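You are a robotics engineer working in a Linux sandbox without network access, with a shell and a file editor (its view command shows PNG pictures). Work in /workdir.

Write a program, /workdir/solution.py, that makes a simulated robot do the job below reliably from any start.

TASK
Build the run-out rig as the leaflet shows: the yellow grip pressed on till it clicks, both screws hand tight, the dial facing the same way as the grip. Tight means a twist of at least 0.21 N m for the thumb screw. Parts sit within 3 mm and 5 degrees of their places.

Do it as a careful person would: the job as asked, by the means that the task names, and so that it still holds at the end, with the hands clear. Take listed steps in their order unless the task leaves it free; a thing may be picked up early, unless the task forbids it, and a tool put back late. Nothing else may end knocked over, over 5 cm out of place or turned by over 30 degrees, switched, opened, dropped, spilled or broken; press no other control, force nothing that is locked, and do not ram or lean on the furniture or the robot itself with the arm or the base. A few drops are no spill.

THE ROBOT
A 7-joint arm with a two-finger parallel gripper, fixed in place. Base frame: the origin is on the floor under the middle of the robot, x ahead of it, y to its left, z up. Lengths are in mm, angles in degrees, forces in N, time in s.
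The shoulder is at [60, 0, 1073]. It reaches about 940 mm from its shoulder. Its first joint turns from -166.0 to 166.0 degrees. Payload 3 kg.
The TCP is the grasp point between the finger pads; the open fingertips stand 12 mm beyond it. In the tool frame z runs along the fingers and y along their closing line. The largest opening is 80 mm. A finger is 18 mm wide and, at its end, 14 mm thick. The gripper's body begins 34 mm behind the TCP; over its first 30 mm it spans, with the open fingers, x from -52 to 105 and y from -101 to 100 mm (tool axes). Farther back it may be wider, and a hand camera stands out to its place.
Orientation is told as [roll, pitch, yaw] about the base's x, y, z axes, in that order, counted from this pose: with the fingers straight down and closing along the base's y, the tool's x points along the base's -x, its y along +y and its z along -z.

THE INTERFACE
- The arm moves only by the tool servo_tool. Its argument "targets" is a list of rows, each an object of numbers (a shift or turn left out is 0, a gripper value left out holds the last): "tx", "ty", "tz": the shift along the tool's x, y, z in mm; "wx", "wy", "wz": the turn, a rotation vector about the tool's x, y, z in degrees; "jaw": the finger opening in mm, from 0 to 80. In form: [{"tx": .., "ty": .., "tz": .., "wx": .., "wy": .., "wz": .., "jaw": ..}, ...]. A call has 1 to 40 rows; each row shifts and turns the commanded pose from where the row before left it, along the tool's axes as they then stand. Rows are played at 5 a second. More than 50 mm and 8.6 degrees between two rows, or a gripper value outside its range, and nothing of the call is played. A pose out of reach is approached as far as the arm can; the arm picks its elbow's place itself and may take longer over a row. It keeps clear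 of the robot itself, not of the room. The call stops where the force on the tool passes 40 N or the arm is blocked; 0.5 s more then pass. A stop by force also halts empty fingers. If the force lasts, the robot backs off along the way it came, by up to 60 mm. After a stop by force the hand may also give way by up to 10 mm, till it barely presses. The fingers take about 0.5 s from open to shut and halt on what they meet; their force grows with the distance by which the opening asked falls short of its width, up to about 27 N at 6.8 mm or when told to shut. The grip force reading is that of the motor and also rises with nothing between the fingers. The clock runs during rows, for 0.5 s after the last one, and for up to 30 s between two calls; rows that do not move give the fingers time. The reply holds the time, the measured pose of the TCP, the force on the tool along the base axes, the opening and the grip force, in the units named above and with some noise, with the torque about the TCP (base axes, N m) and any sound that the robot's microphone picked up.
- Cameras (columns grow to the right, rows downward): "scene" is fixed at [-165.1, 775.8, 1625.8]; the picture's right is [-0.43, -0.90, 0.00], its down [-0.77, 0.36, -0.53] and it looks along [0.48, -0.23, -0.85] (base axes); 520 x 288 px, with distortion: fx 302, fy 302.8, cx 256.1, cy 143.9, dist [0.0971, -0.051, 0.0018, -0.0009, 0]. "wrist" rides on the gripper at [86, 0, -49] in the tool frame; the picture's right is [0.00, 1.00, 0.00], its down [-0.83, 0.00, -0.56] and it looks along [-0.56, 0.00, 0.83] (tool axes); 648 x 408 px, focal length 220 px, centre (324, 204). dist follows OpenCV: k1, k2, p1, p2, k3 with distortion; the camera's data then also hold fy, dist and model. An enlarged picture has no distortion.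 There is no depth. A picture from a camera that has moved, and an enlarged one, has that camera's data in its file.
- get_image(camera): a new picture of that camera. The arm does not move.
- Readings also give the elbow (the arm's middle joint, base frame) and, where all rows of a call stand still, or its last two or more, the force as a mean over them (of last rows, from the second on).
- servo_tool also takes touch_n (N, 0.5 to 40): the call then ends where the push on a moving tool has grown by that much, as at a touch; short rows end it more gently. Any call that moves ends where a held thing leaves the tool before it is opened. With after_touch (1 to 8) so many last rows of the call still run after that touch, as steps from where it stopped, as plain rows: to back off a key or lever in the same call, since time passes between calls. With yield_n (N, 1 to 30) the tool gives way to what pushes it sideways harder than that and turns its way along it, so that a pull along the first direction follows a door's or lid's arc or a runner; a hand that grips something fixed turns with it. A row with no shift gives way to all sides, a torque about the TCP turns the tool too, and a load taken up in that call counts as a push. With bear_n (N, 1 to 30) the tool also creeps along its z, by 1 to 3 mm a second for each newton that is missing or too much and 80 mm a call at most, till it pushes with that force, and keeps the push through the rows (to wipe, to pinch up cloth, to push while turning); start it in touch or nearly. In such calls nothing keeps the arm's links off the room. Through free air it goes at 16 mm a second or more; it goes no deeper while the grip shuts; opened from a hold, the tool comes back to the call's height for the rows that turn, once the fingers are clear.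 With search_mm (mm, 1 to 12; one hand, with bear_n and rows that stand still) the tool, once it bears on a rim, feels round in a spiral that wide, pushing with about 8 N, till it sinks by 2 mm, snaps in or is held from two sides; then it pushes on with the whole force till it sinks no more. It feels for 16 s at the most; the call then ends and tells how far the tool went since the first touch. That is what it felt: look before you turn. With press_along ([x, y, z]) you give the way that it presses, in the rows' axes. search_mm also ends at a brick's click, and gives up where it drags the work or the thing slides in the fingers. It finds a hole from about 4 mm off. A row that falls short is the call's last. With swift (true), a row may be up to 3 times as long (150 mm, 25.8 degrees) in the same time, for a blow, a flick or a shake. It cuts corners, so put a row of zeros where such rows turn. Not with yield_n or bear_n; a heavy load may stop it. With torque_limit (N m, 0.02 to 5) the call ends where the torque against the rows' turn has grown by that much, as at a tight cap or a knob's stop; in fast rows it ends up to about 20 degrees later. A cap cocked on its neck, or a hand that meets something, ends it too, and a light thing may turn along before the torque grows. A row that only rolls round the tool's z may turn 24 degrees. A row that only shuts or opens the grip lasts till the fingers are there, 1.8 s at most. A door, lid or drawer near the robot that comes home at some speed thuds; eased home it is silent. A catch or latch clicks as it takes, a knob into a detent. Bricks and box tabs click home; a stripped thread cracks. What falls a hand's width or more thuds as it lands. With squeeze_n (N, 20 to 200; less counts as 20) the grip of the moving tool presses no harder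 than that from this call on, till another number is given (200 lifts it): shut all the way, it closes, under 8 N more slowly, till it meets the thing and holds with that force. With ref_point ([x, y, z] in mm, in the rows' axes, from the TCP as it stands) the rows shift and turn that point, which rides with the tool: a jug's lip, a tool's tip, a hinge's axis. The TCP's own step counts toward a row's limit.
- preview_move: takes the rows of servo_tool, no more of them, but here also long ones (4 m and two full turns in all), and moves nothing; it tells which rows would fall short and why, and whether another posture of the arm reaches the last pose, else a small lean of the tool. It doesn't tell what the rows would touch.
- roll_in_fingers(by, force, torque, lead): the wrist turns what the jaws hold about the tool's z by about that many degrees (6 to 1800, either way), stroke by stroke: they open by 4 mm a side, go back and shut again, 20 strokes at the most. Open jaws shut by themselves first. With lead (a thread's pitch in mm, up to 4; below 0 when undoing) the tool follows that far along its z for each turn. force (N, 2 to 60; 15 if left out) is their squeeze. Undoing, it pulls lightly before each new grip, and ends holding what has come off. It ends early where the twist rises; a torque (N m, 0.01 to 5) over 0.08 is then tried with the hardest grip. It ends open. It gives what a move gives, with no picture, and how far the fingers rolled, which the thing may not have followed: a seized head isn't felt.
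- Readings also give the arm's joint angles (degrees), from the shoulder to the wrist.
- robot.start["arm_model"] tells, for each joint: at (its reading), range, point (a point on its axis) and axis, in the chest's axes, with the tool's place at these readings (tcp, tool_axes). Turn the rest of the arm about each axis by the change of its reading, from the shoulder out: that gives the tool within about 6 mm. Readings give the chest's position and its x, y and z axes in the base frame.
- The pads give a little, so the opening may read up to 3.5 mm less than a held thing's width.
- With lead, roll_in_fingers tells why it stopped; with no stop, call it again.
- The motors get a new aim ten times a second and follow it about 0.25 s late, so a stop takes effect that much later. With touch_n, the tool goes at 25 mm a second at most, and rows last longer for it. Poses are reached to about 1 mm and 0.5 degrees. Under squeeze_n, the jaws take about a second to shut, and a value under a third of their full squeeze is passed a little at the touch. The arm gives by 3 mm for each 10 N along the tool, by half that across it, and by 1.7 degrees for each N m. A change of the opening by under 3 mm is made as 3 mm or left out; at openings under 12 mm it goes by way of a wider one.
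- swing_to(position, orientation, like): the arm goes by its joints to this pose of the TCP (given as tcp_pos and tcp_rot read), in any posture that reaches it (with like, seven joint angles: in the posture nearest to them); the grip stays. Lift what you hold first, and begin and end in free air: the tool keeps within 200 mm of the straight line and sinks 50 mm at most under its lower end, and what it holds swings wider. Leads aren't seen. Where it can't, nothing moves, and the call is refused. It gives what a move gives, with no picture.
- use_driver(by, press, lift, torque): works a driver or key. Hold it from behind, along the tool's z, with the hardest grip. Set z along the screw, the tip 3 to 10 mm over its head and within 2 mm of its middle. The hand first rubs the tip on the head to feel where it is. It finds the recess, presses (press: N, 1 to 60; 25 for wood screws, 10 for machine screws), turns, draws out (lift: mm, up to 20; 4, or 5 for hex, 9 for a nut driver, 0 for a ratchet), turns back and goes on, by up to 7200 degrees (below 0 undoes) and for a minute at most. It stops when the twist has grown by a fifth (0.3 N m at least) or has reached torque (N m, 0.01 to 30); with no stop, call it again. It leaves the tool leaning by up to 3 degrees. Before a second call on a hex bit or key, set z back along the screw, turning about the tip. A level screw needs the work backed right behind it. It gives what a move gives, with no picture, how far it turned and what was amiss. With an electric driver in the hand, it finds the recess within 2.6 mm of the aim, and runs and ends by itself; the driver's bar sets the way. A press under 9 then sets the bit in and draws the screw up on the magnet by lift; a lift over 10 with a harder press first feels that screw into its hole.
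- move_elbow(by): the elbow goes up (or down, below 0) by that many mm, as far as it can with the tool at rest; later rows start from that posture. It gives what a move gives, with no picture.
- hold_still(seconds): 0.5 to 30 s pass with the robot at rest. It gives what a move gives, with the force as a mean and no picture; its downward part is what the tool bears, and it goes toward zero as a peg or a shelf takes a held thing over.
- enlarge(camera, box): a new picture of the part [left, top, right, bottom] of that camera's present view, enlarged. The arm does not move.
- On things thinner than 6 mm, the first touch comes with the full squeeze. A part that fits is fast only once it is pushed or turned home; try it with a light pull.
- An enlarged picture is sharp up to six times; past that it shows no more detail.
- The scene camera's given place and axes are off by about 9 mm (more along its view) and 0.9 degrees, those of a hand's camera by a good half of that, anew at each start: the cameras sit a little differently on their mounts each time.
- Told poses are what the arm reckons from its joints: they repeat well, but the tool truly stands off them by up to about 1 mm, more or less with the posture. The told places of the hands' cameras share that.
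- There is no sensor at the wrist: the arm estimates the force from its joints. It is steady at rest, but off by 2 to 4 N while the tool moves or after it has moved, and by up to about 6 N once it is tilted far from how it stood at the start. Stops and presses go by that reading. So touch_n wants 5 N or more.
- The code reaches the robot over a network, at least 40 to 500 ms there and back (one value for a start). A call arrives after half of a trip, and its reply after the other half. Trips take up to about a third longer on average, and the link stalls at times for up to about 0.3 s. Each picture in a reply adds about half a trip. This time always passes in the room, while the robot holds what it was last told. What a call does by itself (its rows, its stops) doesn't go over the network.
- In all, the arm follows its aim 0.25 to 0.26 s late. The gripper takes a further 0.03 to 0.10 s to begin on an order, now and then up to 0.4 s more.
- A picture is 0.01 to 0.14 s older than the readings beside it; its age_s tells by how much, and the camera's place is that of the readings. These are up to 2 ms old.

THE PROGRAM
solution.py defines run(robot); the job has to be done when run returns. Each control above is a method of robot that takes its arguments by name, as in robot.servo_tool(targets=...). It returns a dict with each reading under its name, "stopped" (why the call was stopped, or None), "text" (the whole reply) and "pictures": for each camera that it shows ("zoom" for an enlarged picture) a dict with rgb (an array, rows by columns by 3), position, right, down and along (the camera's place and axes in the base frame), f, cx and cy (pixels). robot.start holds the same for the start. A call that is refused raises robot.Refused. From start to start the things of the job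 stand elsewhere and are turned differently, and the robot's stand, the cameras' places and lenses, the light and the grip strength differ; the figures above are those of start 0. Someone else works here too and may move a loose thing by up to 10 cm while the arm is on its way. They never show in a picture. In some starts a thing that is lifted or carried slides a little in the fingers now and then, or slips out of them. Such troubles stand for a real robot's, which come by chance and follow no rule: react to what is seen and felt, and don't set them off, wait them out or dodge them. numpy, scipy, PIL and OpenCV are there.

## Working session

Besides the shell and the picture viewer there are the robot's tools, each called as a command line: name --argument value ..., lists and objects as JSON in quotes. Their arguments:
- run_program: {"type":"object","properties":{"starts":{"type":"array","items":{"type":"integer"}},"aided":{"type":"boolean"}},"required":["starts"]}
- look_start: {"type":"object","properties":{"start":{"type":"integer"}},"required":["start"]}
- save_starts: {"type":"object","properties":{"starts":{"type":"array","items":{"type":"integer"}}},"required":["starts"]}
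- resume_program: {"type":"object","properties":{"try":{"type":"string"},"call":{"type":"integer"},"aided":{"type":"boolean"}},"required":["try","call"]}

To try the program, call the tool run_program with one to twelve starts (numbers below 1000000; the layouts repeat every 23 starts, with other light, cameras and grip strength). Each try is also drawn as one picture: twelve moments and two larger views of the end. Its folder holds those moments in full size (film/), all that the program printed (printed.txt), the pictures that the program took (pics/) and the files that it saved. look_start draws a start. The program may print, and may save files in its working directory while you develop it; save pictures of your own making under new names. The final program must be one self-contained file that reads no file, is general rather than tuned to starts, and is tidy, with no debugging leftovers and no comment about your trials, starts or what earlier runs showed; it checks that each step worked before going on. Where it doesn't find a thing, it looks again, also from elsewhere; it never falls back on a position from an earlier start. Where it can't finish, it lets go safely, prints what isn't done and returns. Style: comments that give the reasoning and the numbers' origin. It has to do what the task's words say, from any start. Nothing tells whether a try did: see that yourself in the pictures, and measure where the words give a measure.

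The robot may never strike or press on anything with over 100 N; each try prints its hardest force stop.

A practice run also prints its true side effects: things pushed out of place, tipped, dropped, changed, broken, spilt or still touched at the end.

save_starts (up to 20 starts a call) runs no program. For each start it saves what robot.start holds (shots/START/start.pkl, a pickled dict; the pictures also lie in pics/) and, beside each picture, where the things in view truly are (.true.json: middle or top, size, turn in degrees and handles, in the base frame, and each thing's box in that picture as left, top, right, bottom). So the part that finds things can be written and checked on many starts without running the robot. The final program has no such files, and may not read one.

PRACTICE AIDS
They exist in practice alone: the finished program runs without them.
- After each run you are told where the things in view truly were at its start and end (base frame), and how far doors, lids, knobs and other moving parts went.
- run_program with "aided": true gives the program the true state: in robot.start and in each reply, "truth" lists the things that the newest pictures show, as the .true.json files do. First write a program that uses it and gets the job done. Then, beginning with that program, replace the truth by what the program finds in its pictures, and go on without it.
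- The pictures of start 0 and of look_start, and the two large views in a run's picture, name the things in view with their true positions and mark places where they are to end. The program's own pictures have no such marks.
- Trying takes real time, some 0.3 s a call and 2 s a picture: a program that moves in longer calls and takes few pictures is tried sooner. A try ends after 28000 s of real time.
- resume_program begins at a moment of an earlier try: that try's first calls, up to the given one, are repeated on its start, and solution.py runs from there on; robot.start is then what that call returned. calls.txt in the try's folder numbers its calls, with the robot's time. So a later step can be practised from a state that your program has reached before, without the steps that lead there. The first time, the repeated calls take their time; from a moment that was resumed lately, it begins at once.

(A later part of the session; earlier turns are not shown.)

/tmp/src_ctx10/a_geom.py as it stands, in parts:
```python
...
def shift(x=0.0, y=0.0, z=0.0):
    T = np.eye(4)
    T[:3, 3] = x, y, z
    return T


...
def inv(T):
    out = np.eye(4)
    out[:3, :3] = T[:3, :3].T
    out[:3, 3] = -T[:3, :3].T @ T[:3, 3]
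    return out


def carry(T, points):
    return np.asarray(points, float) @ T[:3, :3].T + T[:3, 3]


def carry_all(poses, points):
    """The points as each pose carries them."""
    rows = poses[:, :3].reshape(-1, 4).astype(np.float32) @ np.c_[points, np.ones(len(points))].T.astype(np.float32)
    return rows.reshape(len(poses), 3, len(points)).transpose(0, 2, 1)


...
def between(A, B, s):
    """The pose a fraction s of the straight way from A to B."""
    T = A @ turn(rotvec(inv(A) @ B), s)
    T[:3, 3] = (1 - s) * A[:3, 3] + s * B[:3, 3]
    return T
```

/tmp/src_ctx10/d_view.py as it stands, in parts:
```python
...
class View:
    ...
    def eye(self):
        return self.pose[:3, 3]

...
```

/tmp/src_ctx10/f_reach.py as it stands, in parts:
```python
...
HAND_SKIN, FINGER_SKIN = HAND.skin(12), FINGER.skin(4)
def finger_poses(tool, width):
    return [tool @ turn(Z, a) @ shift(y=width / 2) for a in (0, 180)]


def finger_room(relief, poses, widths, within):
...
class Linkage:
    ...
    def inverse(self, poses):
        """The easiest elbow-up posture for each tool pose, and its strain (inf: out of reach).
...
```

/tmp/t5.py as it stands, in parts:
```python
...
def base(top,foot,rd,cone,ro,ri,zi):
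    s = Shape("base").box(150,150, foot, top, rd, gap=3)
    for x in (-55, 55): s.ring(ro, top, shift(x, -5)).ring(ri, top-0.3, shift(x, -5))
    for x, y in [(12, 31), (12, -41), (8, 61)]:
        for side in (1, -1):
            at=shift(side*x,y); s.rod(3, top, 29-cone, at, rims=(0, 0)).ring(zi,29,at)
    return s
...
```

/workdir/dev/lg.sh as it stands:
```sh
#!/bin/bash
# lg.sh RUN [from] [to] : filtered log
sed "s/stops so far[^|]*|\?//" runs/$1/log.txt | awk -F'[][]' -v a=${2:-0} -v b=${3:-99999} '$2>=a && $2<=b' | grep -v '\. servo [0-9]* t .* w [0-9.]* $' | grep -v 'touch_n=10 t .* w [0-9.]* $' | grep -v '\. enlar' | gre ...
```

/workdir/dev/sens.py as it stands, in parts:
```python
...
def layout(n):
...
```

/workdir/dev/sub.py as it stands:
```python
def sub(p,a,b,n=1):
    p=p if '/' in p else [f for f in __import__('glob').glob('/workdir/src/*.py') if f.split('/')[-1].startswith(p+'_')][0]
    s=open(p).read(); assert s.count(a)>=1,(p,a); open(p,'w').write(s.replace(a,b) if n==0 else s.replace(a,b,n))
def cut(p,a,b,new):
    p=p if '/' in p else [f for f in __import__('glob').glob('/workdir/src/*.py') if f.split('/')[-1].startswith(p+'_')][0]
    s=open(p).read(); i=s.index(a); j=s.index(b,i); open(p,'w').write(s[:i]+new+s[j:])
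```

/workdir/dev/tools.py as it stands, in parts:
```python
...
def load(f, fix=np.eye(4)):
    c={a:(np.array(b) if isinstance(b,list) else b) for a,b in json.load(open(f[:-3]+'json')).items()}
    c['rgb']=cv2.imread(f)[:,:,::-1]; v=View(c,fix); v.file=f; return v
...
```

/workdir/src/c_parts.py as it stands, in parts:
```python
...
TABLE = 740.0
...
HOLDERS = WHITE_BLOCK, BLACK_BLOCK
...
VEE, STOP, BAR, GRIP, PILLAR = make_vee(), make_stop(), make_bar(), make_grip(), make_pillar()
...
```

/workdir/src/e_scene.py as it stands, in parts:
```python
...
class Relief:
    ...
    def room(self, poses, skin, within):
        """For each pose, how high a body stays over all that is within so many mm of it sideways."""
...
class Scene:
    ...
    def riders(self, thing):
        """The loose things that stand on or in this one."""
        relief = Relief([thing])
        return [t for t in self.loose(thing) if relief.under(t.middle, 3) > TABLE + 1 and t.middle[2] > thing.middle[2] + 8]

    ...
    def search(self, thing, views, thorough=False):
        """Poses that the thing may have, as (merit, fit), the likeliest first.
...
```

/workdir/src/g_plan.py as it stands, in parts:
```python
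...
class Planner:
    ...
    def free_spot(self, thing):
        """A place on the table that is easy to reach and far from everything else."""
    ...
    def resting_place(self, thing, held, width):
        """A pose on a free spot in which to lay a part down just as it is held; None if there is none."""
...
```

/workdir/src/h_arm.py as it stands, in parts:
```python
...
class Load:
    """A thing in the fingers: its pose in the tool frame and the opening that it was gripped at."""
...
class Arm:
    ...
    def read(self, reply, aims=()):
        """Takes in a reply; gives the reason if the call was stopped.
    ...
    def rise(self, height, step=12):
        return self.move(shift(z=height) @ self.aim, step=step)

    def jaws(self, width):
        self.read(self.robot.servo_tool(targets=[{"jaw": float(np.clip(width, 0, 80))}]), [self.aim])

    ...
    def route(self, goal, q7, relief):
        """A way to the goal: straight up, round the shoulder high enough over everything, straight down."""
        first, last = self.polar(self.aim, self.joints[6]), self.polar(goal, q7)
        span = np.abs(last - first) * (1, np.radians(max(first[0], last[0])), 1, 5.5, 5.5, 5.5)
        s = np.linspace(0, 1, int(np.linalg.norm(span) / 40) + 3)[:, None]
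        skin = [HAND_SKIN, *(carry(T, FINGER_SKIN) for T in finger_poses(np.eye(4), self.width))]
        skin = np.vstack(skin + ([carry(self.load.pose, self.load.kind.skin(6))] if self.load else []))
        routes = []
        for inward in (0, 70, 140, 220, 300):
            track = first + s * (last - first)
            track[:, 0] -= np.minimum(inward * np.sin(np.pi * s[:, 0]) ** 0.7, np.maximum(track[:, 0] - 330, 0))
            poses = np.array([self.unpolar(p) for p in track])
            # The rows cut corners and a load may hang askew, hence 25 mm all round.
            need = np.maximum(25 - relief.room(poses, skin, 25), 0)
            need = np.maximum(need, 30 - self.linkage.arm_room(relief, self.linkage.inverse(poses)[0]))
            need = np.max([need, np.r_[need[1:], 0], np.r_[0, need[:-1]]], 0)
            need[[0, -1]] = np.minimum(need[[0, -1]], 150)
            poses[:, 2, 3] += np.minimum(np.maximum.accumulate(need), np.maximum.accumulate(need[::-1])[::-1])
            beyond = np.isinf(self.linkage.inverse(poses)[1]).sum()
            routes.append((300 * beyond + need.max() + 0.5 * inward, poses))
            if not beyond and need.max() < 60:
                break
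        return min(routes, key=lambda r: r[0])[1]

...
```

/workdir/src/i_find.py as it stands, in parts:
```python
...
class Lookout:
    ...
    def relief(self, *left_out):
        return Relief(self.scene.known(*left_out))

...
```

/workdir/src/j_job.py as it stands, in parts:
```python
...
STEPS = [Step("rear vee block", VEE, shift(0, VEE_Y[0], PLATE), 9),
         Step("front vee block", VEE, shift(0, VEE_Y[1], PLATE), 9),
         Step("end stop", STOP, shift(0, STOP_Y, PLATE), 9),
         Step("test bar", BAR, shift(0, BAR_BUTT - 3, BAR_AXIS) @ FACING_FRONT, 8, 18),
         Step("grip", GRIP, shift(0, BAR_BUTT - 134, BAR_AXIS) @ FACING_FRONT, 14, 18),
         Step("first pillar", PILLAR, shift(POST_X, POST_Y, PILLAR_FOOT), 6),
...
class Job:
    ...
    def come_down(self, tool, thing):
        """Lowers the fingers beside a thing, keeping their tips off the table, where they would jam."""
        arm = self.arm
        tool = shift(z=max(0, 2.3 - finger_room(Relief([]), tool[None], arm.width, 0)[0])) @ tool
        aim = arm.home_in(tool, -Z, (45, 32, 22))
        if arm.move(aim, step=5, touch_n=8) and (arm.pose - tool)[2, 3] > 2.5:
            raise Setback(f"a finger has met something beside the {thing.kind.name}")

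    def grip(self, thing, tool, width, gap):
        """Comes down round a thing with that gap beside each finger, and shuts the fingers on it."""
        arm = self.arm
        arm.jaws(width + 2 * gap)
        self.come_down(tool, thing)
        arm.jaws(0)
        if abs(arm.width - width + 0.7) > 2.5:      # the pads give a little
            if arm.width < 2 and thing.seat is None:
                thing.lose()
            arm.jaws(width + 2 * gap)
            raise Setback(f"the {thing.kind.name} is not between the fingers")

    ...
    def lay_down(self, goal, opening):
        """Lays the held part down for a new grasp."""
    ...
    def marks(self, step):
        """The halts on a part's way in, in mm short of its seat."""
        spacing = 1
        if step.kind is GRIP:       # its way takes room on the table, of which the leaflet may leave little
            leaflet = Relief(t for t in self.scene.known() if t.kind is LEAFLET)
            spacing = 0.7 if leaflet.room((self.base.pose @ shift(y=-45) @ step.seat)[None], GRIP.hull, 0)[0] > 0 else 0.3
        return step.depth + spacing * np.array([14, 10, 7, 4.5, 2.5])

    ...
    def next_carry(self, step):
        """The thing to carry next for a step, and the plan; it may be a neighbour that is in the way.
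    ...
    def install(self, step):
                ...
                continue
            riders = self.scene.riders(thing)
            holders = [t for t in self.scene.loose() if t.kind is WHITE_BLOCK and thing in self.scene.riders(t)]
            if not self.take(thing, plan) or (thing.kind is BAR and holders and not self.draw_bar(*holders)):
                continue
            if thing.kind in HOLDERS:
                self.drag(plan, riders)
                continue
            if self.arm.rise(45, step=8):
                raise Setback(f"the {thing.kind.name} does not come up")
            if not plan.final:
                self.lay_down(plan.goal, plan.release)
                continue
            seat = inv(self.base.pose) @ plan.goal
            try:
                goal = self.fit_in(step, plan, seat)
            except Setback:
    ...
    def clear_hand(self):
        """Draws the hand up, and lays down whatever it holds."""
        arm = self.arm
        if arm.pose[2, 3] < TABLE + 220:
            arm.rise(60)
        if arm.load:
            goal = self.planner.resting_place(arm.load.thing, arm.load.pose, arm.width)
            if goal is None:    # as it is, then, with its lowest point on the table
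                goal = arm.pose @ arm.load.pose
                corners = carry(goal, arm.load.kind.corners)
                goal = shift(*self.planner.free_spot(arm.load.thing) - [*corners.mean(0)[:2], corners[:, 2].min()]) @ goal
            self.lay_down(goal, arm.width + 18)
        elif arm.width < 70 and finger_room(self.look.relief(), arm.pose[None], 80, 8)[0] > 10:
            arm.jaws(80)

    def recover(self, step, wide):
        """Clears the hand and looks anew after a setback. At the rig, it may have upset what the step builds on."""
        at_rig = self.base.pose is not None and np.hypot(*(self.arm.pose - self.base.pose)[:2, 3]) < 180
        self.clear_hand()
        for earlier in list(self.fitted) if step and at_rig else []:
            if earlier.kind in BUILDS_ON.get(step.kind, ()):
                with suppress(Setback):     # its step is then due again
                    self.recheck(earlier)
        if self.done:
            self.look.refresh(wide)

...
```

run_program --starts '[70,71,72,80]'

```text
start 70: the program ran to its end; ended at 1063 s after 492 calls; force stops 0; side effects: none; picture: runs/034_start70/film.png
truly, at the start (base frame, mm): rig base middle [486.0, 433.0, 754.0], turned 132.0 degrees; vee block middle [296.0, 386.0, 756.0], turned -30.0 degrees; vee block middle [223.0, 690.0, 756.0], turned 1.0 degrees; end stop middle [191.0, 441.0, 759.0], turned -95.0 degrees; test bar middle [187.0, 603.0, 818.0], turned -39.0 degrees; bridge pillar middle [349.0, 390.0, 769.0], turned -145.0 degrees; bridge pillar middle [541.0, 541.0, 769.0], turned 148.0 degrees; gauge bridge middle [450.0, 199.0, 746.0], turned -7.0 degrees; brass bush middle [304.0, 595.0, 751.0], turned 2.0 degrees; dial gauge middle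 [571.0, 278.0, 750.0], turned 68.0 degrees; turning grip middle [385.0, 637.0, 749.0], turned 20.0 degrees; thumb screw middle [378.0, 346.0, 749.0], turned -118.0 degrees; thumb screw middle [786.0, 290.0, 749.0], turned 81.0 degrees; pillar block middle [245.0, 555.0, 755.0], turned -39.0 degrees
truly, at the end (base frame, mm): rig base middle [486.0, 433.0, 754.0], turned 132.0 degrees; vee block middle [463.0, 412.0, 776.0], turned 133.0 degrees; vee block middle [516.0, 461.0, 776.0], turned -47.0 degrees; end stop middle [441.0, 392.0, 779.0], turned -48.0 degrees; test bar middle [501.0, 447.0, 786.0], turned -128.0 degrees; bridge pillar middle [527.0, 396.0, 783.0], turned -164.0 degrees; bridge pillar middle [453.0, 477.0, 783.0], turned -66.0 degrees; gauge bridge middle [490.0, 437.0, 812.0], turned 132.0 degrees; brass bush middle [490.0, 437.0, 818.0], turned 92.0 degrees; dial gauge middle [490.0, 436.0, 846.0], turned 132.0 degrees; turning grip middle [553.0, 494.0, 786.0], turned -47.0 degrees; thumb screw middle [453.0, 477.0, 793.0], turned 94.0 degrees; thumb screw middle [527.0, 396.0, 793.0], turned 117.0 degrees; leaflet middle [621.0, 730.0, 873.0], turned -53.0 degrees; dial block middle [673.0, 299.0, 761.0], turned -45.0 degrees; pillar block middle [245.0, 555.0, 755.0], turned -39.0 degrees
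The rig is built.

start 71: the program ran to its end; ended at 1128 s after 560 calls; force stops 0; side effects: rig pillar0 on the floor; picture: runs/034_start71/film.png
truly, at the start (base frame, mm): rig base middle [406.0, 513.0, 754.0], turned 131.0 degrees; vee block middle [102.0, 579.0, 756.0], turned 35.0 degrees; vee block middle [51.0, 545.0, 756.0], turned 4.0 degrees; end stop middle [144.0, 516.0, 759.0], turned 171.0 degrees; test bar middle [173.0, 684.0, 818.0], turned -35.0 degrees; bridge pillar middle [4.0, 519.0, 769.0], turned -152.0 degrees; bridge pillar middle [254.0, 452.0, 769.0], turned -102.0 degrees; gauge bridge middle [189.0, 370.0, 746.0], turned -56.0 degrees; brass bush middle [196.0, 803.0, 751.0], turned 73.0 degrees; dial gauge middle [424.0, 194.0, 750.0], turned 98.0 degrees; turning grip middle [336.0, 391.0, 749.0], turned -52.0 degrees; thumb screw middle [373.0, 664.0, 749.0], turned -96.0 degrees; thumb screw middle [466.0, 330.0, 749.0], turned -132.0 degrees; pillar block middle [234.0, 641.0, 755.0], turned -35.0 degrees
truly, at the end (base frame, mm): rig base middle [406.0, 513.0, 754.0], turned 131.0 degrees; vee block middle [383.0, 492.0, 776.0], turned -49.0 degrees; vee block middle [438.0, 540.0, 776.0], turned -49.0 degrees; end stop middle [360.0, 473.0, 779.0], turned 131.0 degrees; test bar middle [423.0, 527.0, 786.0], turned -49.0 degrees; bridge pillar middle [-625.0, -108.0, 9.0], turned -46.0 degrees; bridge pillar middle [374.0, 558.0, 783.0], turned -76.0 degrees; gauge bridge middle [189.0, 370.0, 746.0], turned -56.0 degrees; brass bush middle [196.0, 803.0, 751.0], turned 73.0 degrees; dial gauge middle [424.0, 194.0, 750.0], turned 98.0 degrees; turning grip middle [475.0, 572.0, 786.0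], turned 131.0 degrees; thumb screw middle [373.0, 664.0, 749.0], turned -96.0 degrees; thumb screw middle [466.0, 330.0, 749.0], turned -132.0 degrees
Setback in fitting the front vee block: the vee block has slipped out of the fingers.
Setback in fitting the second pillar: a pillar is not found.
Setback in fitting the second pillar: a pillar is not found.
Setback in fitting the second pillar: a pillar is not found.
Setback in fitting the second pillar: a pillar is not found.
Setback in fitting the second pillar: a pillar is not found.
Setback in fitting the second pillar: a pillar is not found.
Setback in fitting the second pillar: a pillar is not found.
Setback in fitting the second pillar: a pillar is not found.
Not done: fitting the second pillar, fitting the bridge, fitting the first screw, fitting the second screw, tightening the first screw, tightening the second screw, fitting the bush, fitting the dial, turning the dial to the front, making sure that the bar is still at its stop.

start 72: the program ran to its end; ended at 1056 s after 441 calls; force stops 1, the hardest at 40 N; side effects: none; picture: runs/034_start72/film.png
truly, at the start (base frame, mm): rig base middle [474.0, 87.0, 754.0], turned 1.0 degrees; vee block middle [386.0, -58.0, 756.0], turned -37.0 degrees; vee block middle [323.0, 303.0, 756.0], turned 165.0 degrees; end stop middle [649.0, 323.0, 759.0], turned -169.0 degrees; test bar middle [566.0, 369.0, 818.0], turned -102.0 degrees; bridge pillar middle [404.0, 462.0, 769.0], turned -79.0 degrees; bridge pillar middle [464.0, 351.0, 769.0], turned 158.0 degrees; gauge bridge middle [390.0, -117.0, 746.0], turned -6.0 degrees; brass bush middle [419.0, 380.0, 751.0], turned -49.0 degrees; dial gauge middle [663.0, -232.0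, 750.0], turned 69.0 degrees; turning grip middle [348.0, 96.0, 749.0], turned -168.0 degrees; thumb screw middle [606.0, 32.0, 749.0], turned 159.0 degrees; thumb screw middle [625.0, -279.0, 749.0], turned -127.0 degrees; dial block middle [537.0, -215.0, 761.0], turned -90.0 degrees; leaflet middle [800.0, 97.0, 873.0], turned -95.0 degrees; pillar block middle [551.0, 295.0, 755.0], turned -102.0 degrees
truly, at the end (base frame, mm): rig base middle [474.0, 87.0, 754.0], turned 1.0 degrees; vee block middle [473.0, 118.0, 776.0], turned 1.0 degrees; vee block middle [475.0, 46.0, 776.0], turned -179.0 degrees; end stop middle [473.0, 149.0, 779.0], turned -179.0 degrees; test bar middle [474.0, 66.0, 786.0], turned -179.0 degrees; bridge pillar middle [419.0, 81.0, 783.0], turned -107.0 degrees; bridge pillar middle [529.0, 83.0, 783.0], turned 89.0 degrees; gauge bridge middle [474.0, 82.0, 812.0], turned 1.0 degrees; brass bush middle [474.0, 82.0, 818.0], turned -140.0 degrees; dial gauge middle [474.0, 82.0, 846.0], turned 1.0 degrees; turning grip middle [475.0, -3.0, 786.0], turned -179.0 degrees; thumb screw middle [529.0, 84.0, 793.0], turned 158.0 degrees; thumb screw middle [419.0, 81.0, 793.0], turned 124.0 degrees; dial block middle [537.0, -215.0, 761.0], turned -90.0 degrees; leaflet middle [800.0, 97.0, 873.0], turned -95.0 degrees; pillar block middle [550.0, 295.0, 755.0], turned -102.0 degrees
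The rig is built.

start 80: the program ran to its end; ended at 950 s after 431 calls; force stops 0; side effects: none; picture: runs/034_start80/film.png
truly, at the start (base frame, mm): rig base middle [352.0, 370.0, 754.0], turned 130.0 degrees; vee block middle [173.0, 507.0, 756.0], turned 76.0 degrees; vee block middle [57.0, 537.0, 756.0], turned 155.0 degrees; end stop middle [306.0, 523.0, 759.0], turned 172.0 degrees; test bar middle [273.0, 688.0, 818.0], turned -55.0 degrees; bridge pillar middle [144.0, 627.0, 769.0], turned -117.0 degrees; bridge pillar middle [372.0, 679.0, 769.0], turned 160.0 degrees; gauge bridge middle [661.0, 54.0, 746.0], turned -133.0 degrees; brass bush middle [272.0, 564.0, 751.0], turned -119.0 degrees; dial gauge middle [533.0, 289.0, 750.0], turned 134.0 degrees; turning grip middle [226.0, 317.0, 749.0], turned -42.0 degrees; thumb screw middle [642.0, 403.0, 749.0], turned 64.0 degrees; thumb screw middle [511.0, 79.0, 749.0], turned -42.0 degrees; pillar block middle [316.0, 627.0, 755.0], turned -55.0 degrees; leaflet middle [638.0, 639.0, 873.0], turned -50.0 degrees
truly, at the end (base frame, mm): rig base middle [352.0, 370.0, 754.0], turned 130.0 degrees; vee block middle [329.0, 350.0, 776.0], turned -50.0 degrees; vee block middle [384.0, 396.0, 776.0], turned 130.0 degrees; end stop middle [306.0, 330.0, 779.0], turned 130.0 degrees; test bar middle [368.0, 384.0, 786.0], turned -50.0 degrees; bridge pillar middle [391.0, 331.0, 783.0], turned 142.0 degrees; bridge pillar middle [321.0, 415.0, 783.0], turned 51.0 degrees; gauge bridge middle [356.0, 373.0, 812.0], turned -50.0 degrees; brass bush middle [356.0, 373.0, 818.0], turned -154.0 degrees; dial gauge middle [356.0, 373.0, 846.0], turned 130.0 degrees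; turning grip middle [421.0, 428.0, 786.0], turned -50.0 degrees; thumb screw middle [320.0, 415.0, 793.0], turned 162.0 degrees; thumb screw middle [392.0, 331.0, 793.0], turned -165.0 degrees; leaflet middle [638.0, 639.0, 873.0], turned -50.0 degrees; pillar block middle [316.0, 627.0, 755.0], turned -55.0 degrees; dial block middle [673.0, 228.0, 761.0], turned -45.0 degrees
The rig is built.
```

```bash
cd /workdir; dev/lg.sh 034_start71 14 150 | grep -v 'home_in\|SAVED' | cut -c1-190 | head -75; grep -n 'passed its limit' -B6 -A2 runs/034_start72/log.txt | sed 's/  */ /g' | cut -c1-220
```

```text
[18] place leaflet ([577.0, 711.0, 865.0], [0.0, -0.0, 1.0], '1.30 0.79')
[18] place base ([403.0, 517.0, 746.0], [0.0, -0.0, 1.0], '1.23 0.59')
[18] place white block ([229.0, 641.0, 746.0], [-0.0, -0.0, 1.0], '1.20 0.70')
[18] place black block ([564.0, 338.0, 752.0], [-0.0, -0.0, 1.0], '1.20 0.63')
[29] calibrate [-6.7 1.9 -8.2 -0.1 0.2 0. ]
[29] place leaflet ([580.0, 707.0, 873.0], [0.0, 0.0, 1.0], '1.47 0.95')
[29] place white block ([233.0, 640.0, 756.0], [-0.0, -0.0, 1.0], '1.52 0.95')
[29] place black block ([567.0, 334.0, 761.0], [-0.0, -0.0, 1.0], '1.54 0.95')
[29] place bridge ([189.0, 370.0, 746.0], [0.0, -0.0, 1.0], '1.50 0.93')
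[29] place dial ([424.0, 194.0, 750.0], [-1.0, -0.1, -0.0], '1.36 0.74')
[29] place end stop ([144.0, 516.0, 759.0], [-0.0, -0.0, 1.0], '1.40 0.82')
[29] place grip ([336.0, 391.0, 749.0], [-0.0, -0.0, 1.0], '1.32 0.78')
[29] place bush ([195.0, 803.0, 752.0], [-0.0, -0.0, 1.0], '1.29 0.73')
[29] place pillar ([4.0, 519.0, 770.0], [0.0, 0.0, 1.0], '1.36 0.76')
[29] place pillar ([253.0, 452.0, 770.0], [-0.0, -0.0, 1.0], '1.35 0.74')
[29] place test bar ([173.0, 684.0, 819.0], [-0.0, -0.0, 1.0], '1.09 0.53')
[29] place vee block ([102.0, 579.0, 757.0], [-0.0, -0.0, 1.0], '1.33 0.75')
[29] place vee block ([51.0, 545.0, 757.0], [0.0, -0.0, 1.0], '1.32 0.70')
[29] place thumb screw ([372.0, 664.0, 749.0], [-0.4, 0.9, 0.1], '1.35 0.66')
[29] place thumb screw ([466.0, 330.0, 749.0], [-0.4, 0.9, 0.1], '1.16 0.51')
[29] ===== fitting the rear vee block
[29] next_carry rear vee block vee block cost 3.3 final False w 22 rel 40.0 tilts 0 0 goal [537.1 363.4 782.2]
[32] confirm vee block merit 1.20 pf 0.81 n 175 [-0.1 0.6 0. ] [-0. -0. 1.]
[37] . servo 5 touch_n=8 t 133.0 p [102.1, 579.6, 754.3] F [1.4, 1.9, 0.8] w 40.0 
[38] grip w 22.1 of 22 gap 9.0 [ 0.5 0.3 -0.1 0. 0.2 -0.1]
[41] measure held vee block pf 0.78 n 96 col 0.16 [ 0.3 -0.1 -0.7 -0.1 -0.1 -0.1]
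[42] . servo 7 touch_n=8 t 147.0 p [537.7, 363.3, 803.8] F [1.2, 0.4, -1.1] w 22.1 
[43] . servo 7 touch_n=6 t 149.1 p [536.9, 364.1, 795.7] F [1.0, 0.4, 3.0] w 22.1 
[46] next_carry rear vee block vee block cost 0.0 final True w 40 rel 58.0 tilts 0 0 goal [382.7 492.5 760.1]
[49] confirm vee block merit 1.27 pf 0.79 n 210 [ 0.4 -0.2 0.1] [-0. -0. 1.]
[54] . servo 5 touch_n=8 t 168.9 p [538.1, 363.0, 801.7] F [1.2, 0.2, -0.9] w 58.0 
[55] grip w 39.8 of 40 gap 9.0 [-0.2 -0.3 -0.3 -0.1 -0.4 -0.1]
[58] measure held vee block pf 0.86 n 175 col 0.78 [-0.3 -0.1 0.4 -0. -1.4 -0.1]
[59] measure base pf 0.82 n 440 col 0.73 [-0.1 -0.2 0.3 0. 0. -0. ]
[66] slide_in True gap 0.0 [ 0. -0.3 0. ]
[70] measure vee block pf 0.90 n 183 col 0.47 [ 0. 0.1 -0.4 0.6 -0.3 0.1]
[70] ===== fitting the front vee block
[70] next_carry front vee block vee block cost 0.3 final True w 22 rel 40.0 tilts 0 0 goal [437. 539.8 760.1]
[73] confirm vee block merit 1.23 pf 0.84 n 184 [ 0.6 -0.1 -0. ] [-0. 0. 1.]
[78] . servo 5 touch_n=8 t 210.1 p [50.3, 544.9, 753.9] F [0.6, 0.4, 0.4] w 39.8 
[79] grip w 22.1 of 22 gap 9.0 [ 0.6 -0.6 0.1 0.1 -0.1 0. ]
[81] . servo 29 t 214.5 p [74.3, 553.4, 823.5] F [1.0, -0.5, 1.4] w 0.0 stopped in row 4: the held thing left the tool; the commanded pose is now the measured one
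[81] SETBACK the vee block has slipped out of the fingers
[82] . servo 6 t 216.4 p [74.4, 553.7, 883.4] F [1.9, -0.6, -2.2] w 0.0 heard: thud
[89] . swing 0 t 229.8 p [460.4, 204.1, 1099.7] F [0.7, -0.4, 1.2] w 80.1 
[100] place bush ([195.0, 802.0, 752.0], [-0.0, -0.0, 1.0], '1.28 0.74')
[100] place pillar NOT FOUND
[100] place test bar ([173.0, 684.0, 819.0], [-0.0, -0.0, 1.0], '1.07 0.51')
[100] place vee block ([2.0, 498.0, 751.0], [0.2, -1.0, -0.0], '1.22 0.68')
[100] ===== fitting the front vee block
[100] next_carry front vee block vee block cost 7.1 final False w 40 rel 58.0 tilts 36 54 goal [586.9 314.4 781.4]
[103] confirm vee block merit 1.21 pf 0.75 n 135 [0.2 0.4 0. ] [ 0.2 -1. 0. ]
[108] . servo 5 touch_n=8 t 290.7 p [1.7, 497.0, 755.6] F [-0.2, 1.9, 1.0] w 58.0 
[109] grip w 39.8 of 40 gap 9.0 [-0.4 -0.4 0.3 0.2 0.1 -0.1]
[113] measure held vee block pf 0.82 n 141 col 0.87 [-0.8 -0.1 0.4 -0.2 0.4 0.1]
[114] . servo 7 touch_n=8 t 307.4 p [592.4, 310.1, 808.4] F [1.2, 0.3, -0.7] w 39.8 
[115] . servo 6 touch_n=6 t 309.3 p [593.0, 310.3, 799.8] F [1.2, 0.4, 2.3] w 39.8 
[118] next_carry front vee block vee block cost 0.0 final True w 40 rel 58.0 tilts 0 0 goal [437. 539.8 760.1]
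[121] confirm vee block merit 1.30 pf 0.87 n 190 [ 2.7 -0.4 0.6] [ 0. -0. 1.]
[126] . servo 5 touch_n=8 t 327.0 p [589.7, 314.0, 800.8] F [1.1, 0.6, 1.3] w 58.0 
[127] grip w 39.8 of 40 gap 9.0 [-0.2 0. 0.2 -0. 0.2 -0. ]
[130] measure held vee block pf 0.84 n 169 col 0.89 [-0.3 -0.1 -0.3 -0. 0.1 0. ]
[131] measure base pf 0.78 n 426 col 0.26 [ 0.2 -0.3 0.1 0. -0. -0. ]
[138] slide_in True gap 0.1 [0.1 0.1 0.1]
[142] measure vee block pf 0.88 n 183 col 0.47 [ 0.1 -0. -0.4 0.6 -0.1 -0.3]
[142] ===== fitting the end stop
[142] next_carry end stop end stop cost 0.0 final True w 30 rel 48.0 tilts 0 0 goal [360.1 472.8 760.1]
[145] confirm end stop merit 1.35 pf 0.80 n 153 [-1.5 -0.8 -0. ] [-0. -0. 1.]
[150] . servo 5 touch_n=8 t 360.9 p [143.8, 515.7, 764.1] F [1.4, -1.3, 1.7] w 47.8 
447-[352] home_in miss [-0.3 0.1 -0.5] q [ 13. -4. -1. 162. -0. 21. -59.] cpu 0.0
448-[353] . servo 5 touch_n=8 t 786.0 p [419.1, 81.7, 839.7] F [1.1, -1.4, 1.3] w 44.1 
449-[354] . servo 1 t 787.2 p [419.0, 81.7, 839.8] F [1.4, -1.4, 1.3] w 27.6 
450-[354] grip w 27.6 of 28 gap 8 [-0.3 0.3 -0.8 0.3 -0.1 -0.1] cpu 0.0
451-[355] . roll_ 0 by=900 lead=1 torque=0.22 t 844.9 p [419.2, 81.6, 837.5] F [-0.6, -1.6, 0.6] w 42.6 fingers rolled: 900.0|strokes: 7
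452-[356] . roll_ 0 by=900 lead=1 torque=0.22 t 901.7 p [419.5, 81.9, 834.8] F [-0.5, -1.4, 1.5] w 43.3 fingers rolled: 785.0|strokes: 7|stopped: the twist at the wrist rose to the torque asked for
453:[357] . roll_ 0 by=40 lead=1 torque=0.33 t 905.0 p [419.7, 82.0, 834.9] F [-0.1, -4.4, 1.6] w 27.4 stopped: the force on the tool passed its limit at 40 N (the readings are from after the stop); the commanded pose is
454-[358] . servo 1 t 906.2 p [419.6, 82.0, 834.9] F [-0.4, -3.4, 1.0] w 44.5 
455-[359] . servo 6 t 908.2 p [419.4, 81.4, 899.8] F [3.0, -1.5, -1.0] w 44.5 
```

View /workdir/runs/034_start71/film.png

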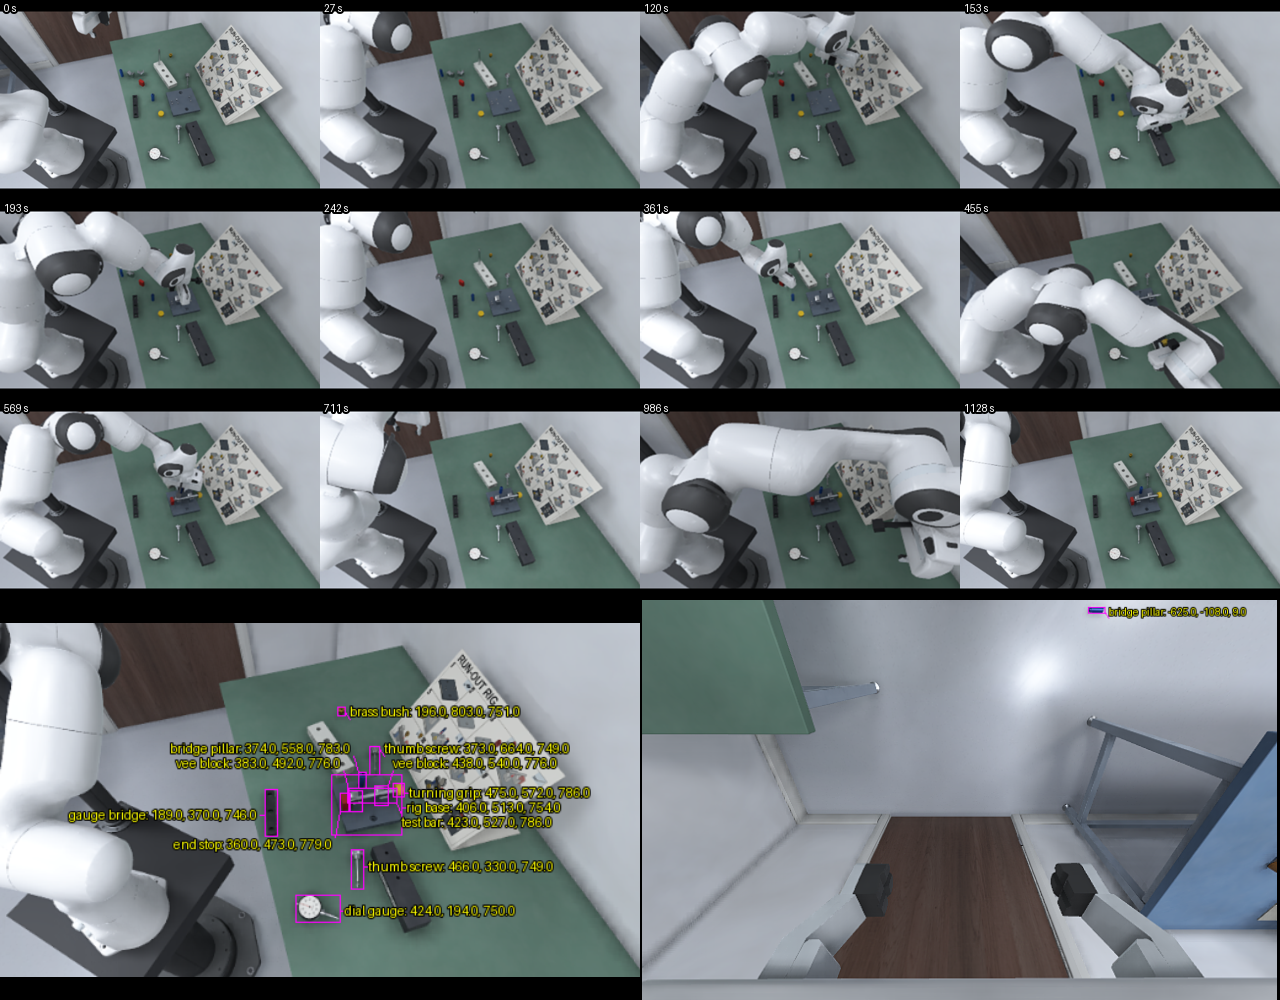

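```bash
cd /workdir; cat > dev/slips.py <<'E'
import glob,re,numpy as np
for f in sorted(glob.glob('/workdir/runs/0[23]*/log.txt')):
    L=open(f).read().split('\n')
    for i,l in enumerate(L):
        m=re.search(r'SETBACK the (.*) has slipped',l)
        if not m: continue
        k=m[1]; sv=[x for x in L[:i] if ' p [' in x]; g=max(j for j in range(i) if ' grip w ' in L[j] or ']   grip' in L[j]) if any('grip w' in x for x in L[:i]) else 0
        P=lambda x:np.array(eval(re.search(r' p (\[[^\]]*\])',x)[1])); T=lambda x:float(re.search(r' t ([\d.]+)',x)[1])
        gl=[x for x in L[:g] if ' p [' in x][-1]; real='left the tool' in sv[-1] or ' servo 1 ' not in sv[-1]
        pl=next((x for x in L[i:i+140] if f'place {k}' in x),''); hu=next((x for x in L[i:i+200] if f'hunt {k}' in x),'')
        q=re.search(r'\(\[([^\]]*)\], \[([^\]]*)\]',pl); p=P(sv[-1]); nc=[x for x in L[:i] if 'next_carry' in x][-1]
        d=(np.array(eval(q[1]))-p)[:2] if q else None; way=(p-P(gl))[:2]; w=way/max(np.linalg.norm(way),1)
        print(f.split('/')[-2],k[:9].ljust(9),'real' if real else 'forced',f'dt {T(sv[-1])-T(gl):5.1f} h {p[2]-740:4.0f} gone {np.linalg.norm(way):4.0f}',
              'NF' if d is None else f'land {np.linalg.norm(d):4.0f} along {d@w:4.0f} z {eval(q[1])[2]-740:.0f} up {eval(q[2])[2]}',re.search(r'w \d+ .*tilts \d+ \d+',nc)[0] if 'tilts' in nc else '', 'hunt' if hu else '')
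E
python3 dev/slips.py | grep -v forced
```

```text
022_start1 test bar  real dt   4.8 h  118 gone  133 NF w 12 rel 30.0 tilts 72 18 
022_start9 vee block real dt   1.7 h   63 gone    1 NF w 40 rel 58.0 tilts 0 0 
022_start9 vee block real dt   5.0 h   92 gone  229 NF w 40 rel 58.0 tilts 0 0 
022_start9 bridge    real dt   3.5 h   74 gone   47 NF w 26 rel 44.0 tilts 0 0 
024_start35 vee block real dt   4.3 h   82 gone  115 NF w 40 rel 58.0 tilts 0 0 
024_start35 bush      real dt   3.0 h   69 gone    0 NF w 22 rel 40.0 tilts 0 0 
024_start46 pillar    real dt   4.2 h   98 gone  210 NF w 18 rel 36.0 tilts 0 0 
024_start46 bush      real dt   5.4 h  105 gone  122 NF w 22 rel 40.0 tilts 9 9 
025_start33 thumb scr real dt   1.3 h   52 gone    0 land   48 along  -18 z 10 up 0.1 w 28 rel 46.0 tilts 37 45 
025_start33 dial      real dt   3.5 h   87 gone   42 land   30 along  -28 z 10 up 0.0 w 56 rel 74.0 tilts 0 0 
025_start33 dial      real dt   3.4 h  100 gone   84 land   58 along  -55 z 11 up 0.0 w 56 rel 74.0 tilts 0 0 
025_start37 vee block real dt   9.8 h   78 gone  115 NF w 40 rel 58.0 tilts 0 0 
025_start37 vee block real dt  17.7 h   56 gone    1 NF w 40 rel 58.0 tilts 0 0 
026_start12 vee block real dt   1.9 h   64 gone    0 land   30 along    1 z 17 up 1.0 w 40 rel 58.0 tilts 0 0 hunt
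026_start12 test bar  real dt  18.7 h   40 gone  802 land    9 along    4 z 6 up 0.0 w 12 rel 30.0 tilts 63 27 
026_start15 bridge    real dt   1.3 h   41 gone    0 land    0 along    0 z 5 up 1.0 w 26 rel 44.0 tilts 0 0 
027_start19 thumb scr real dt   1.7 h   65 gone    0 land   75 along   37 z 9 up 0.1 w 28 rel 46.0 tilts 37 45 
029_start121 vee block real dt   2.0 h   58 gone    1 land  260 along  126 z 15 up 1.0 w 40 rel 58.0 tilts 0 0 hunt
029_start121 vee block real dt   1.8 h   60 gone    1 land    1 along   -1 z 16 up 1.0 w 40 rel 58.0 tilts 0 0 hunt
032_start56 bush      real dt   4.1 h  158 gone  110 NF w 22 rel 40.0 tilts 0 0 hunt
032_start62 bridge    real dt   1.7 h   57 gone    0 land    7 along    1 z 6 up 1.0 w 26 rel 44.0 tilts 0 0 
033_start75 grip      real dt  34.5 h   45 gone  287 land    3 along    2 z 15 up -0.0 w 30 rel 48.0 tilts 27 63 
033_start76 vee block real dt   5.4 h   71 gone  188 land  107 along  -71 z 11 up 0.0 w 40 rel 58.0 tilts 0 0 hunt
033_start83 end stop  real dt   6.1 h   78 gone  222 land   26 along    5 z 8 up -0.0 w 30 rel 48.0 tilts 0 0 
033_start83 thumb scr real dt   4.8 h  131 gone  128 land  142 along -139 z 9 up 0.1 w 28 rel 46.0 tilts 37 45 hunt
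033_start83 dial      real dt   3.6 h  100 gone   46 land   24 along    5 z 10 up 0.0 w 56 rel 74.0 tilts 36 54 
034_start71 vee block real dt   3.4 h   84 gone   26 land   91 along  -87 z 11 up -0.0 w 22 rel 40.0 tilts 0 0 
```

```bash
cd /workdir; cat /tmp/l1.txt /tmp/l2.txt | awk '{print $2}' | sort | uniq -c; grep -h BAD /tmp/l1.txt /tmp/l2.txt | cut -c1-170; tail -n 2 /tmp/l1.txt /tmp/l2.txt | cut -c1-150
```

```text
      6 BAD
    294 ok
1002 BAD 10 grip rest1 push4 z21 [(1, 'base'), (5, 'test bar')]  NONE 5s
1039 BAD 32 bush rest2 push54 z21 [(1, 'base'), (3, 'vee block')]  NONE 4s
1097 BAD 1 first pillar rest1 push7 z21 [(1, 'base'), (1, 'vee block')]  NONE 4s
1146 BAD 2 grip rest2 push19 z0 [(3, 'base'), (16, 'end stop')]  NONE 4s
1246 BAD 15 bridge rest0 push45 z0 [(2, 'base'), (27, 'pillar')]  NONE 5s
1271 BAD 6 bush rest0 push16 z0 [(1, 'base'), (22, 'white block')]  NONE 4s
==> /tmp/l1.txt <==
1148 ok  0 dial rest0 push0 z0 [(92, 'base'), (99, 'end stop')]  36>54(4.7) 6s
1149 ok  17 bridge rest0 push0 z0 [(28, 'base'), (29, 'grip')]  0>0(0.4) 0s

==> /tmp/l2.txt <==
1298 ok  12 grip rest2 push0 z0 [(12, 'pillar'), (131, 'base')]  18>18(3.1) 1s
1299 ok  1 grip rest1 push0 z0 [(68, 'base'), (80, 'white block')]  27>63(8.7) 0>0(2.5) 8s
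```

```bash
cd /workdir; python3 - <<'E'
exec(open('dev/sub.py').read())
sub('h','''        routes = []
        for inward in (0, 70, 140, 220, 300):
            track = first + s * (last - first)
''','''        routes, ends = [], np.zeros(2)
        if self.load:       # it is kept as low as the way allows, so that it can't fall far
            low = min(first[2], last[2])
            ends, first[2], last[2] = np.array([first[2], last[2]]) - low, low, low
        for inward in (0, 70, 140, 220, 300):
            track = first + s * (last - first)
''')
sub('h','''            need = np.max([need, np.r_[need[1:], 0], np.r_[0, need[:-1]]], 0)
            need[[0, -1]] = np.minimum(need[[0, -1]], 150)
''','''            need[[0, -1]] = np.maximum(need[[0, -1]], ends)
            need = np.max([need, np.r_[need[1:], 0], np.r_[0, need[:-1]]], 0)
            need[[0, -1]] = np.minimum(need[[0, -1]], ends + 150)
''')
sub('h','if not beyond and need.max() < 60:','if not beyond and need.max() < ends.max() + 60:')
sub('j','if self.arm.rise(45, step=8):','if self.arm.rise(36, step=8):')
cut('j','''        arm = self.arm
        if arm.pose[2, 3] < TABLE + 220:''','''    def recover(''','''        arm = self.arm
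        if arm.load:
            if arm.pose[2, 3] < TABLE + 220:
                arm.rise(60)
            goal = self.planner.resting_place(arm.load.thing, arm.load.pose, arm.width)
            if goal is None:    # as it is, then, with its lowest point on the table
                goal = arm.pose @ arm.load.pose
                corners = carry(goal, arm.load.kind.corners)
                goal = shift(*self.planner.free_spot(arm.load.thing) - [*corners.mean(0)[:2], corners[:, 2].min()]) @ goal
            self.lay_down(goal, arm.width + 18)
        elif arm.width > 2 and arm.reply["grasp_force"] > 10:       # it has hold of a fitted part
            arm.jaws(arm.width + 16)
        arm.rise(max(0, TABLE + 270 - arm.pose[2, 3]), step=20)     # 100 mm over the finished rig
        if finger_room(self.look.relief(), arm.pose[None], 80, 8)[0] > 10:
            arm.jaws(80)

''')
sub('j','"""Draws the hand up, and lays down whatever it holds."""','"""Lays down whatever the hand holds, and draws it up."""')
E
cat > /tmp/rt.py <<'E'
exec(open('/workdir/dev/sens.py').read())
for n in map(int,sys.argv[1:]):
    job=layout(n); sc=job.scene; B=sc.base.pose; arm=job.arm; out=[]
    for step in STEPS:
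        for _ in range(6):
            th,tr=job.next_carry(step)
            if tr is None: out.append('NONE'); break
            mv=tr.goal@inv(th.pose)
            if th.kind in HOLDERS:
                for r in sc.riders(th): r.pose=mv@r.pose
                th.pose=tr.goal; continue
            start=shift(z=36+20*(th.kind is BAR))@th.pose@tr.grasp; th.pose=None
            arm.aim=arm.pose=start; arm.joints=arm.linkage.inverse(start[None])[0][0]; arm.width=tr.width; arm.load=Load(th,inv(tr.grasp),tr.width)
            way=B[:3,1] if step.kind is GRIP else -Z
            goal=(shift(*(18*Z-job.marks(step)[0]*way)) if tr.final else shift(z=40))@tr.goal@tr.grasp; rel=job.look.relief()
            P=np.array([start,*arm.route(goal,arm.linkage.inverse(goal[None])[0][0][6],rel),goal])
            D=np.array([between(a,b,s) for a,b in zip(P[1:-2],P[2:-1]) for s in (0,.25,.5,.75)])
            skin=np.vstack([HAND_SKIN,*(carry(T,FINGER_SKIN) for T in finger_poses(np.eye(4),arm.width)),carry(arm.load.pose,th.kind.hull)])
            h=carry_all(D@arm.load.pose,th.kind.corners)[...,2].min(1)-TABLE
            out.append(f'{th.kind.name[:4]} h{h.mean():.0f}/{h.max():.0f} c{rel.room(D,skin,15).min():.0f}'+('!' if np.isinf(arm.linkage.inverse(D)[1]).any() else ''))
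            arm.load=None; th.pose=tr.goal
            if th.kind is BAR and not tr.final: th.pose=shift(z=-5)@th.pose
            if tr.final: th.seat=inv(B)@th.pose; break
    print(n,' | '.join(out),flush=True)
E
export OMP_NUM_THREADS=1; python3 /tmp/rt.py 0 2 3 7 9 12 > /tmp/r1.txt 2>&1 & python3 /tmp/rt.py 1 8 10 19 20 > /tmp/r2.txt 2>&1; wait; cat /tmp/r1.txt /tmp/r2.txt
```

```text
0 vee  h49/60 c25 | vee  h60/73 c35 | end  h48/77 c25 | test h55/302 c26 | test h65/90 c28 | grip h72/81 c25 | grip h77/78 c25 | pill h48/51 c28 | pill h56/97 c25 | brid h80/104 c25 | thum h74/82 c25 | thum h67/109 c26 | thum h103/128 c25 | thum h98/134 c28 | bush h77/128 c26 | dial h71/121 c27
2 vee  h91/130 c25 | vee  h65/78 c25 | vee  h78/84 c29 | end  h59/78 c25 | test h67/90 c25 | grip h78/99 c25 | grip h78/78 c27 | pill h64/83 c34 | pill h57/91 c29 | brid h64/105 c25 | thum h70/102 c25 | thum h65/110 c26 | thum h71/83 c25 | thum h80/110 c26 | bush h76/129 c25 | dial h78/131 c25
3 vee  h51/61 c25 | vee  h57/78 c25 | end  h83/102 c25 | test h67/90 c25 | grip h68/81 c25 | pill h54/78 c25 | pill h62/83 c25 | brid h84/105 c25 | thum h94/110 c26 | thum h59/68 c25 | thum h63/110 c25 | bush h70/117 c29 | dial h85/139 c25 | dial h72/122 c26
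7 vee  h52/61 c25 | vee  h43/61 c25 | end  h65/78 c25 | test h73/91 c25 | grip h66/82 c25 | pill h61/83 c25 | pill h52/56 c25 | brid h77/105 c25 | thum h56/67 c25 | thum h46/110 c25 | thum h89/110 c25 | bush h95/129 c25 | dial h63/67 c25 | dial h84/133 c25
9 vee  h63/64 c25 | vee  h103/140 c25 | end  h54/79 c25 | test h67/91 c25 | grip h68/100 c25 | grip h78/79 c27 | pill h66/82 c25 | pill h58/79 c25 | pill h41/53 c25 | brid h80/105 c25 | thum h85/104 c25 | thum h83/111 c26 | thum h42/111 c25 | bush h95/119 c25 | dial h41/52 c36 | dial h106/133 c25
12 vee  h64/76 c25 | test h63/82 c25 | vee  h57/61 c25 | end  h63/78 c25 | test h71/91 c25 | grip h84/95 c25 | grip h78/78 c25 | pill h45/52 c25 | pill h46/52 c25 | brid h64/68 c25 | brid h68/105 c25 | thum h63/68 c25 | thum h77/103 c25 | thum h89/110 c26 | thum h44/110 c25 | bush h80/118 c25 | dial h71/122 c27
1 vee  h78/84 c25 | vee  h64/83 c32 | end  h69/84 c25 | test h70/91 c25 | grip h53/72 c25 | grip h73/84 c25 | pill h83/87 c41 | pill h80/83 c25 | brid h77/105 c25 | thum h51/80 c26 | thum h72/100 c25 | thum h66/110 c25 | thum h64/110 c25 | bush h95/129 c25 | dial h55/78 c25 | dial h94/132 c25
8 vee  h47/60 c25 | vee  h62/78 c25 | end  h52/78 c25 | test h66/90 c25 | grip h67/81 c26 | grip h77/78 c27 | pill h69/83 c25 | pill h62/83 c25 | brid h87/104 c25 | thum h80/96 c40 | thum h68/110 c26 | thum h84/110 c25 | bush h66/118 c29 | dial h90/129 c25 | dial h83/122 c26
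10 vee  h57/62 c27 | vee  h70/114 c30 | end  h83/121 c25 | test h79/93 c25 | grip h79/90 c25 | grip h80/84 c25 | pill h69/87 c25 | pill h66/84 c25 | brid h82/106 c25 | thum h57/111 c26 | thum h66/111 c25 | bush h114/130 c25 | dial h94/130 c25 | dial h102/144 c25
19 vee  h62/63 c32 | vee  h58/79 c25 | end  h49/79 c25 | test h65/90 c25 | test h81/91 c25 | grip h58/82 c25 | grip h86/101 c33 | pill h45/55 c31 | pill h57/84 c25 | brid h75/106 c25 | thum h70/110 c25 | thum h68/111 c25 | bush h127/130 c25 | dial h85/131 c25
20 vee  h52/61 c25 | vee  h50/61 c25 | end  h59/78 c25 | test h67/90 c25 | grip h73/83 c25 | grip h78/79 c27 | pill h58/83 c25 | pill h61/83 c25 | brid h91/105 c25 | thum h49/56 c25 | thum h44/65 c39 | thum h76/110 c25 | thum h54/110 c26 | bush h75/129 c25 | dial h92/129 c27 | dial h77/131 c29
```

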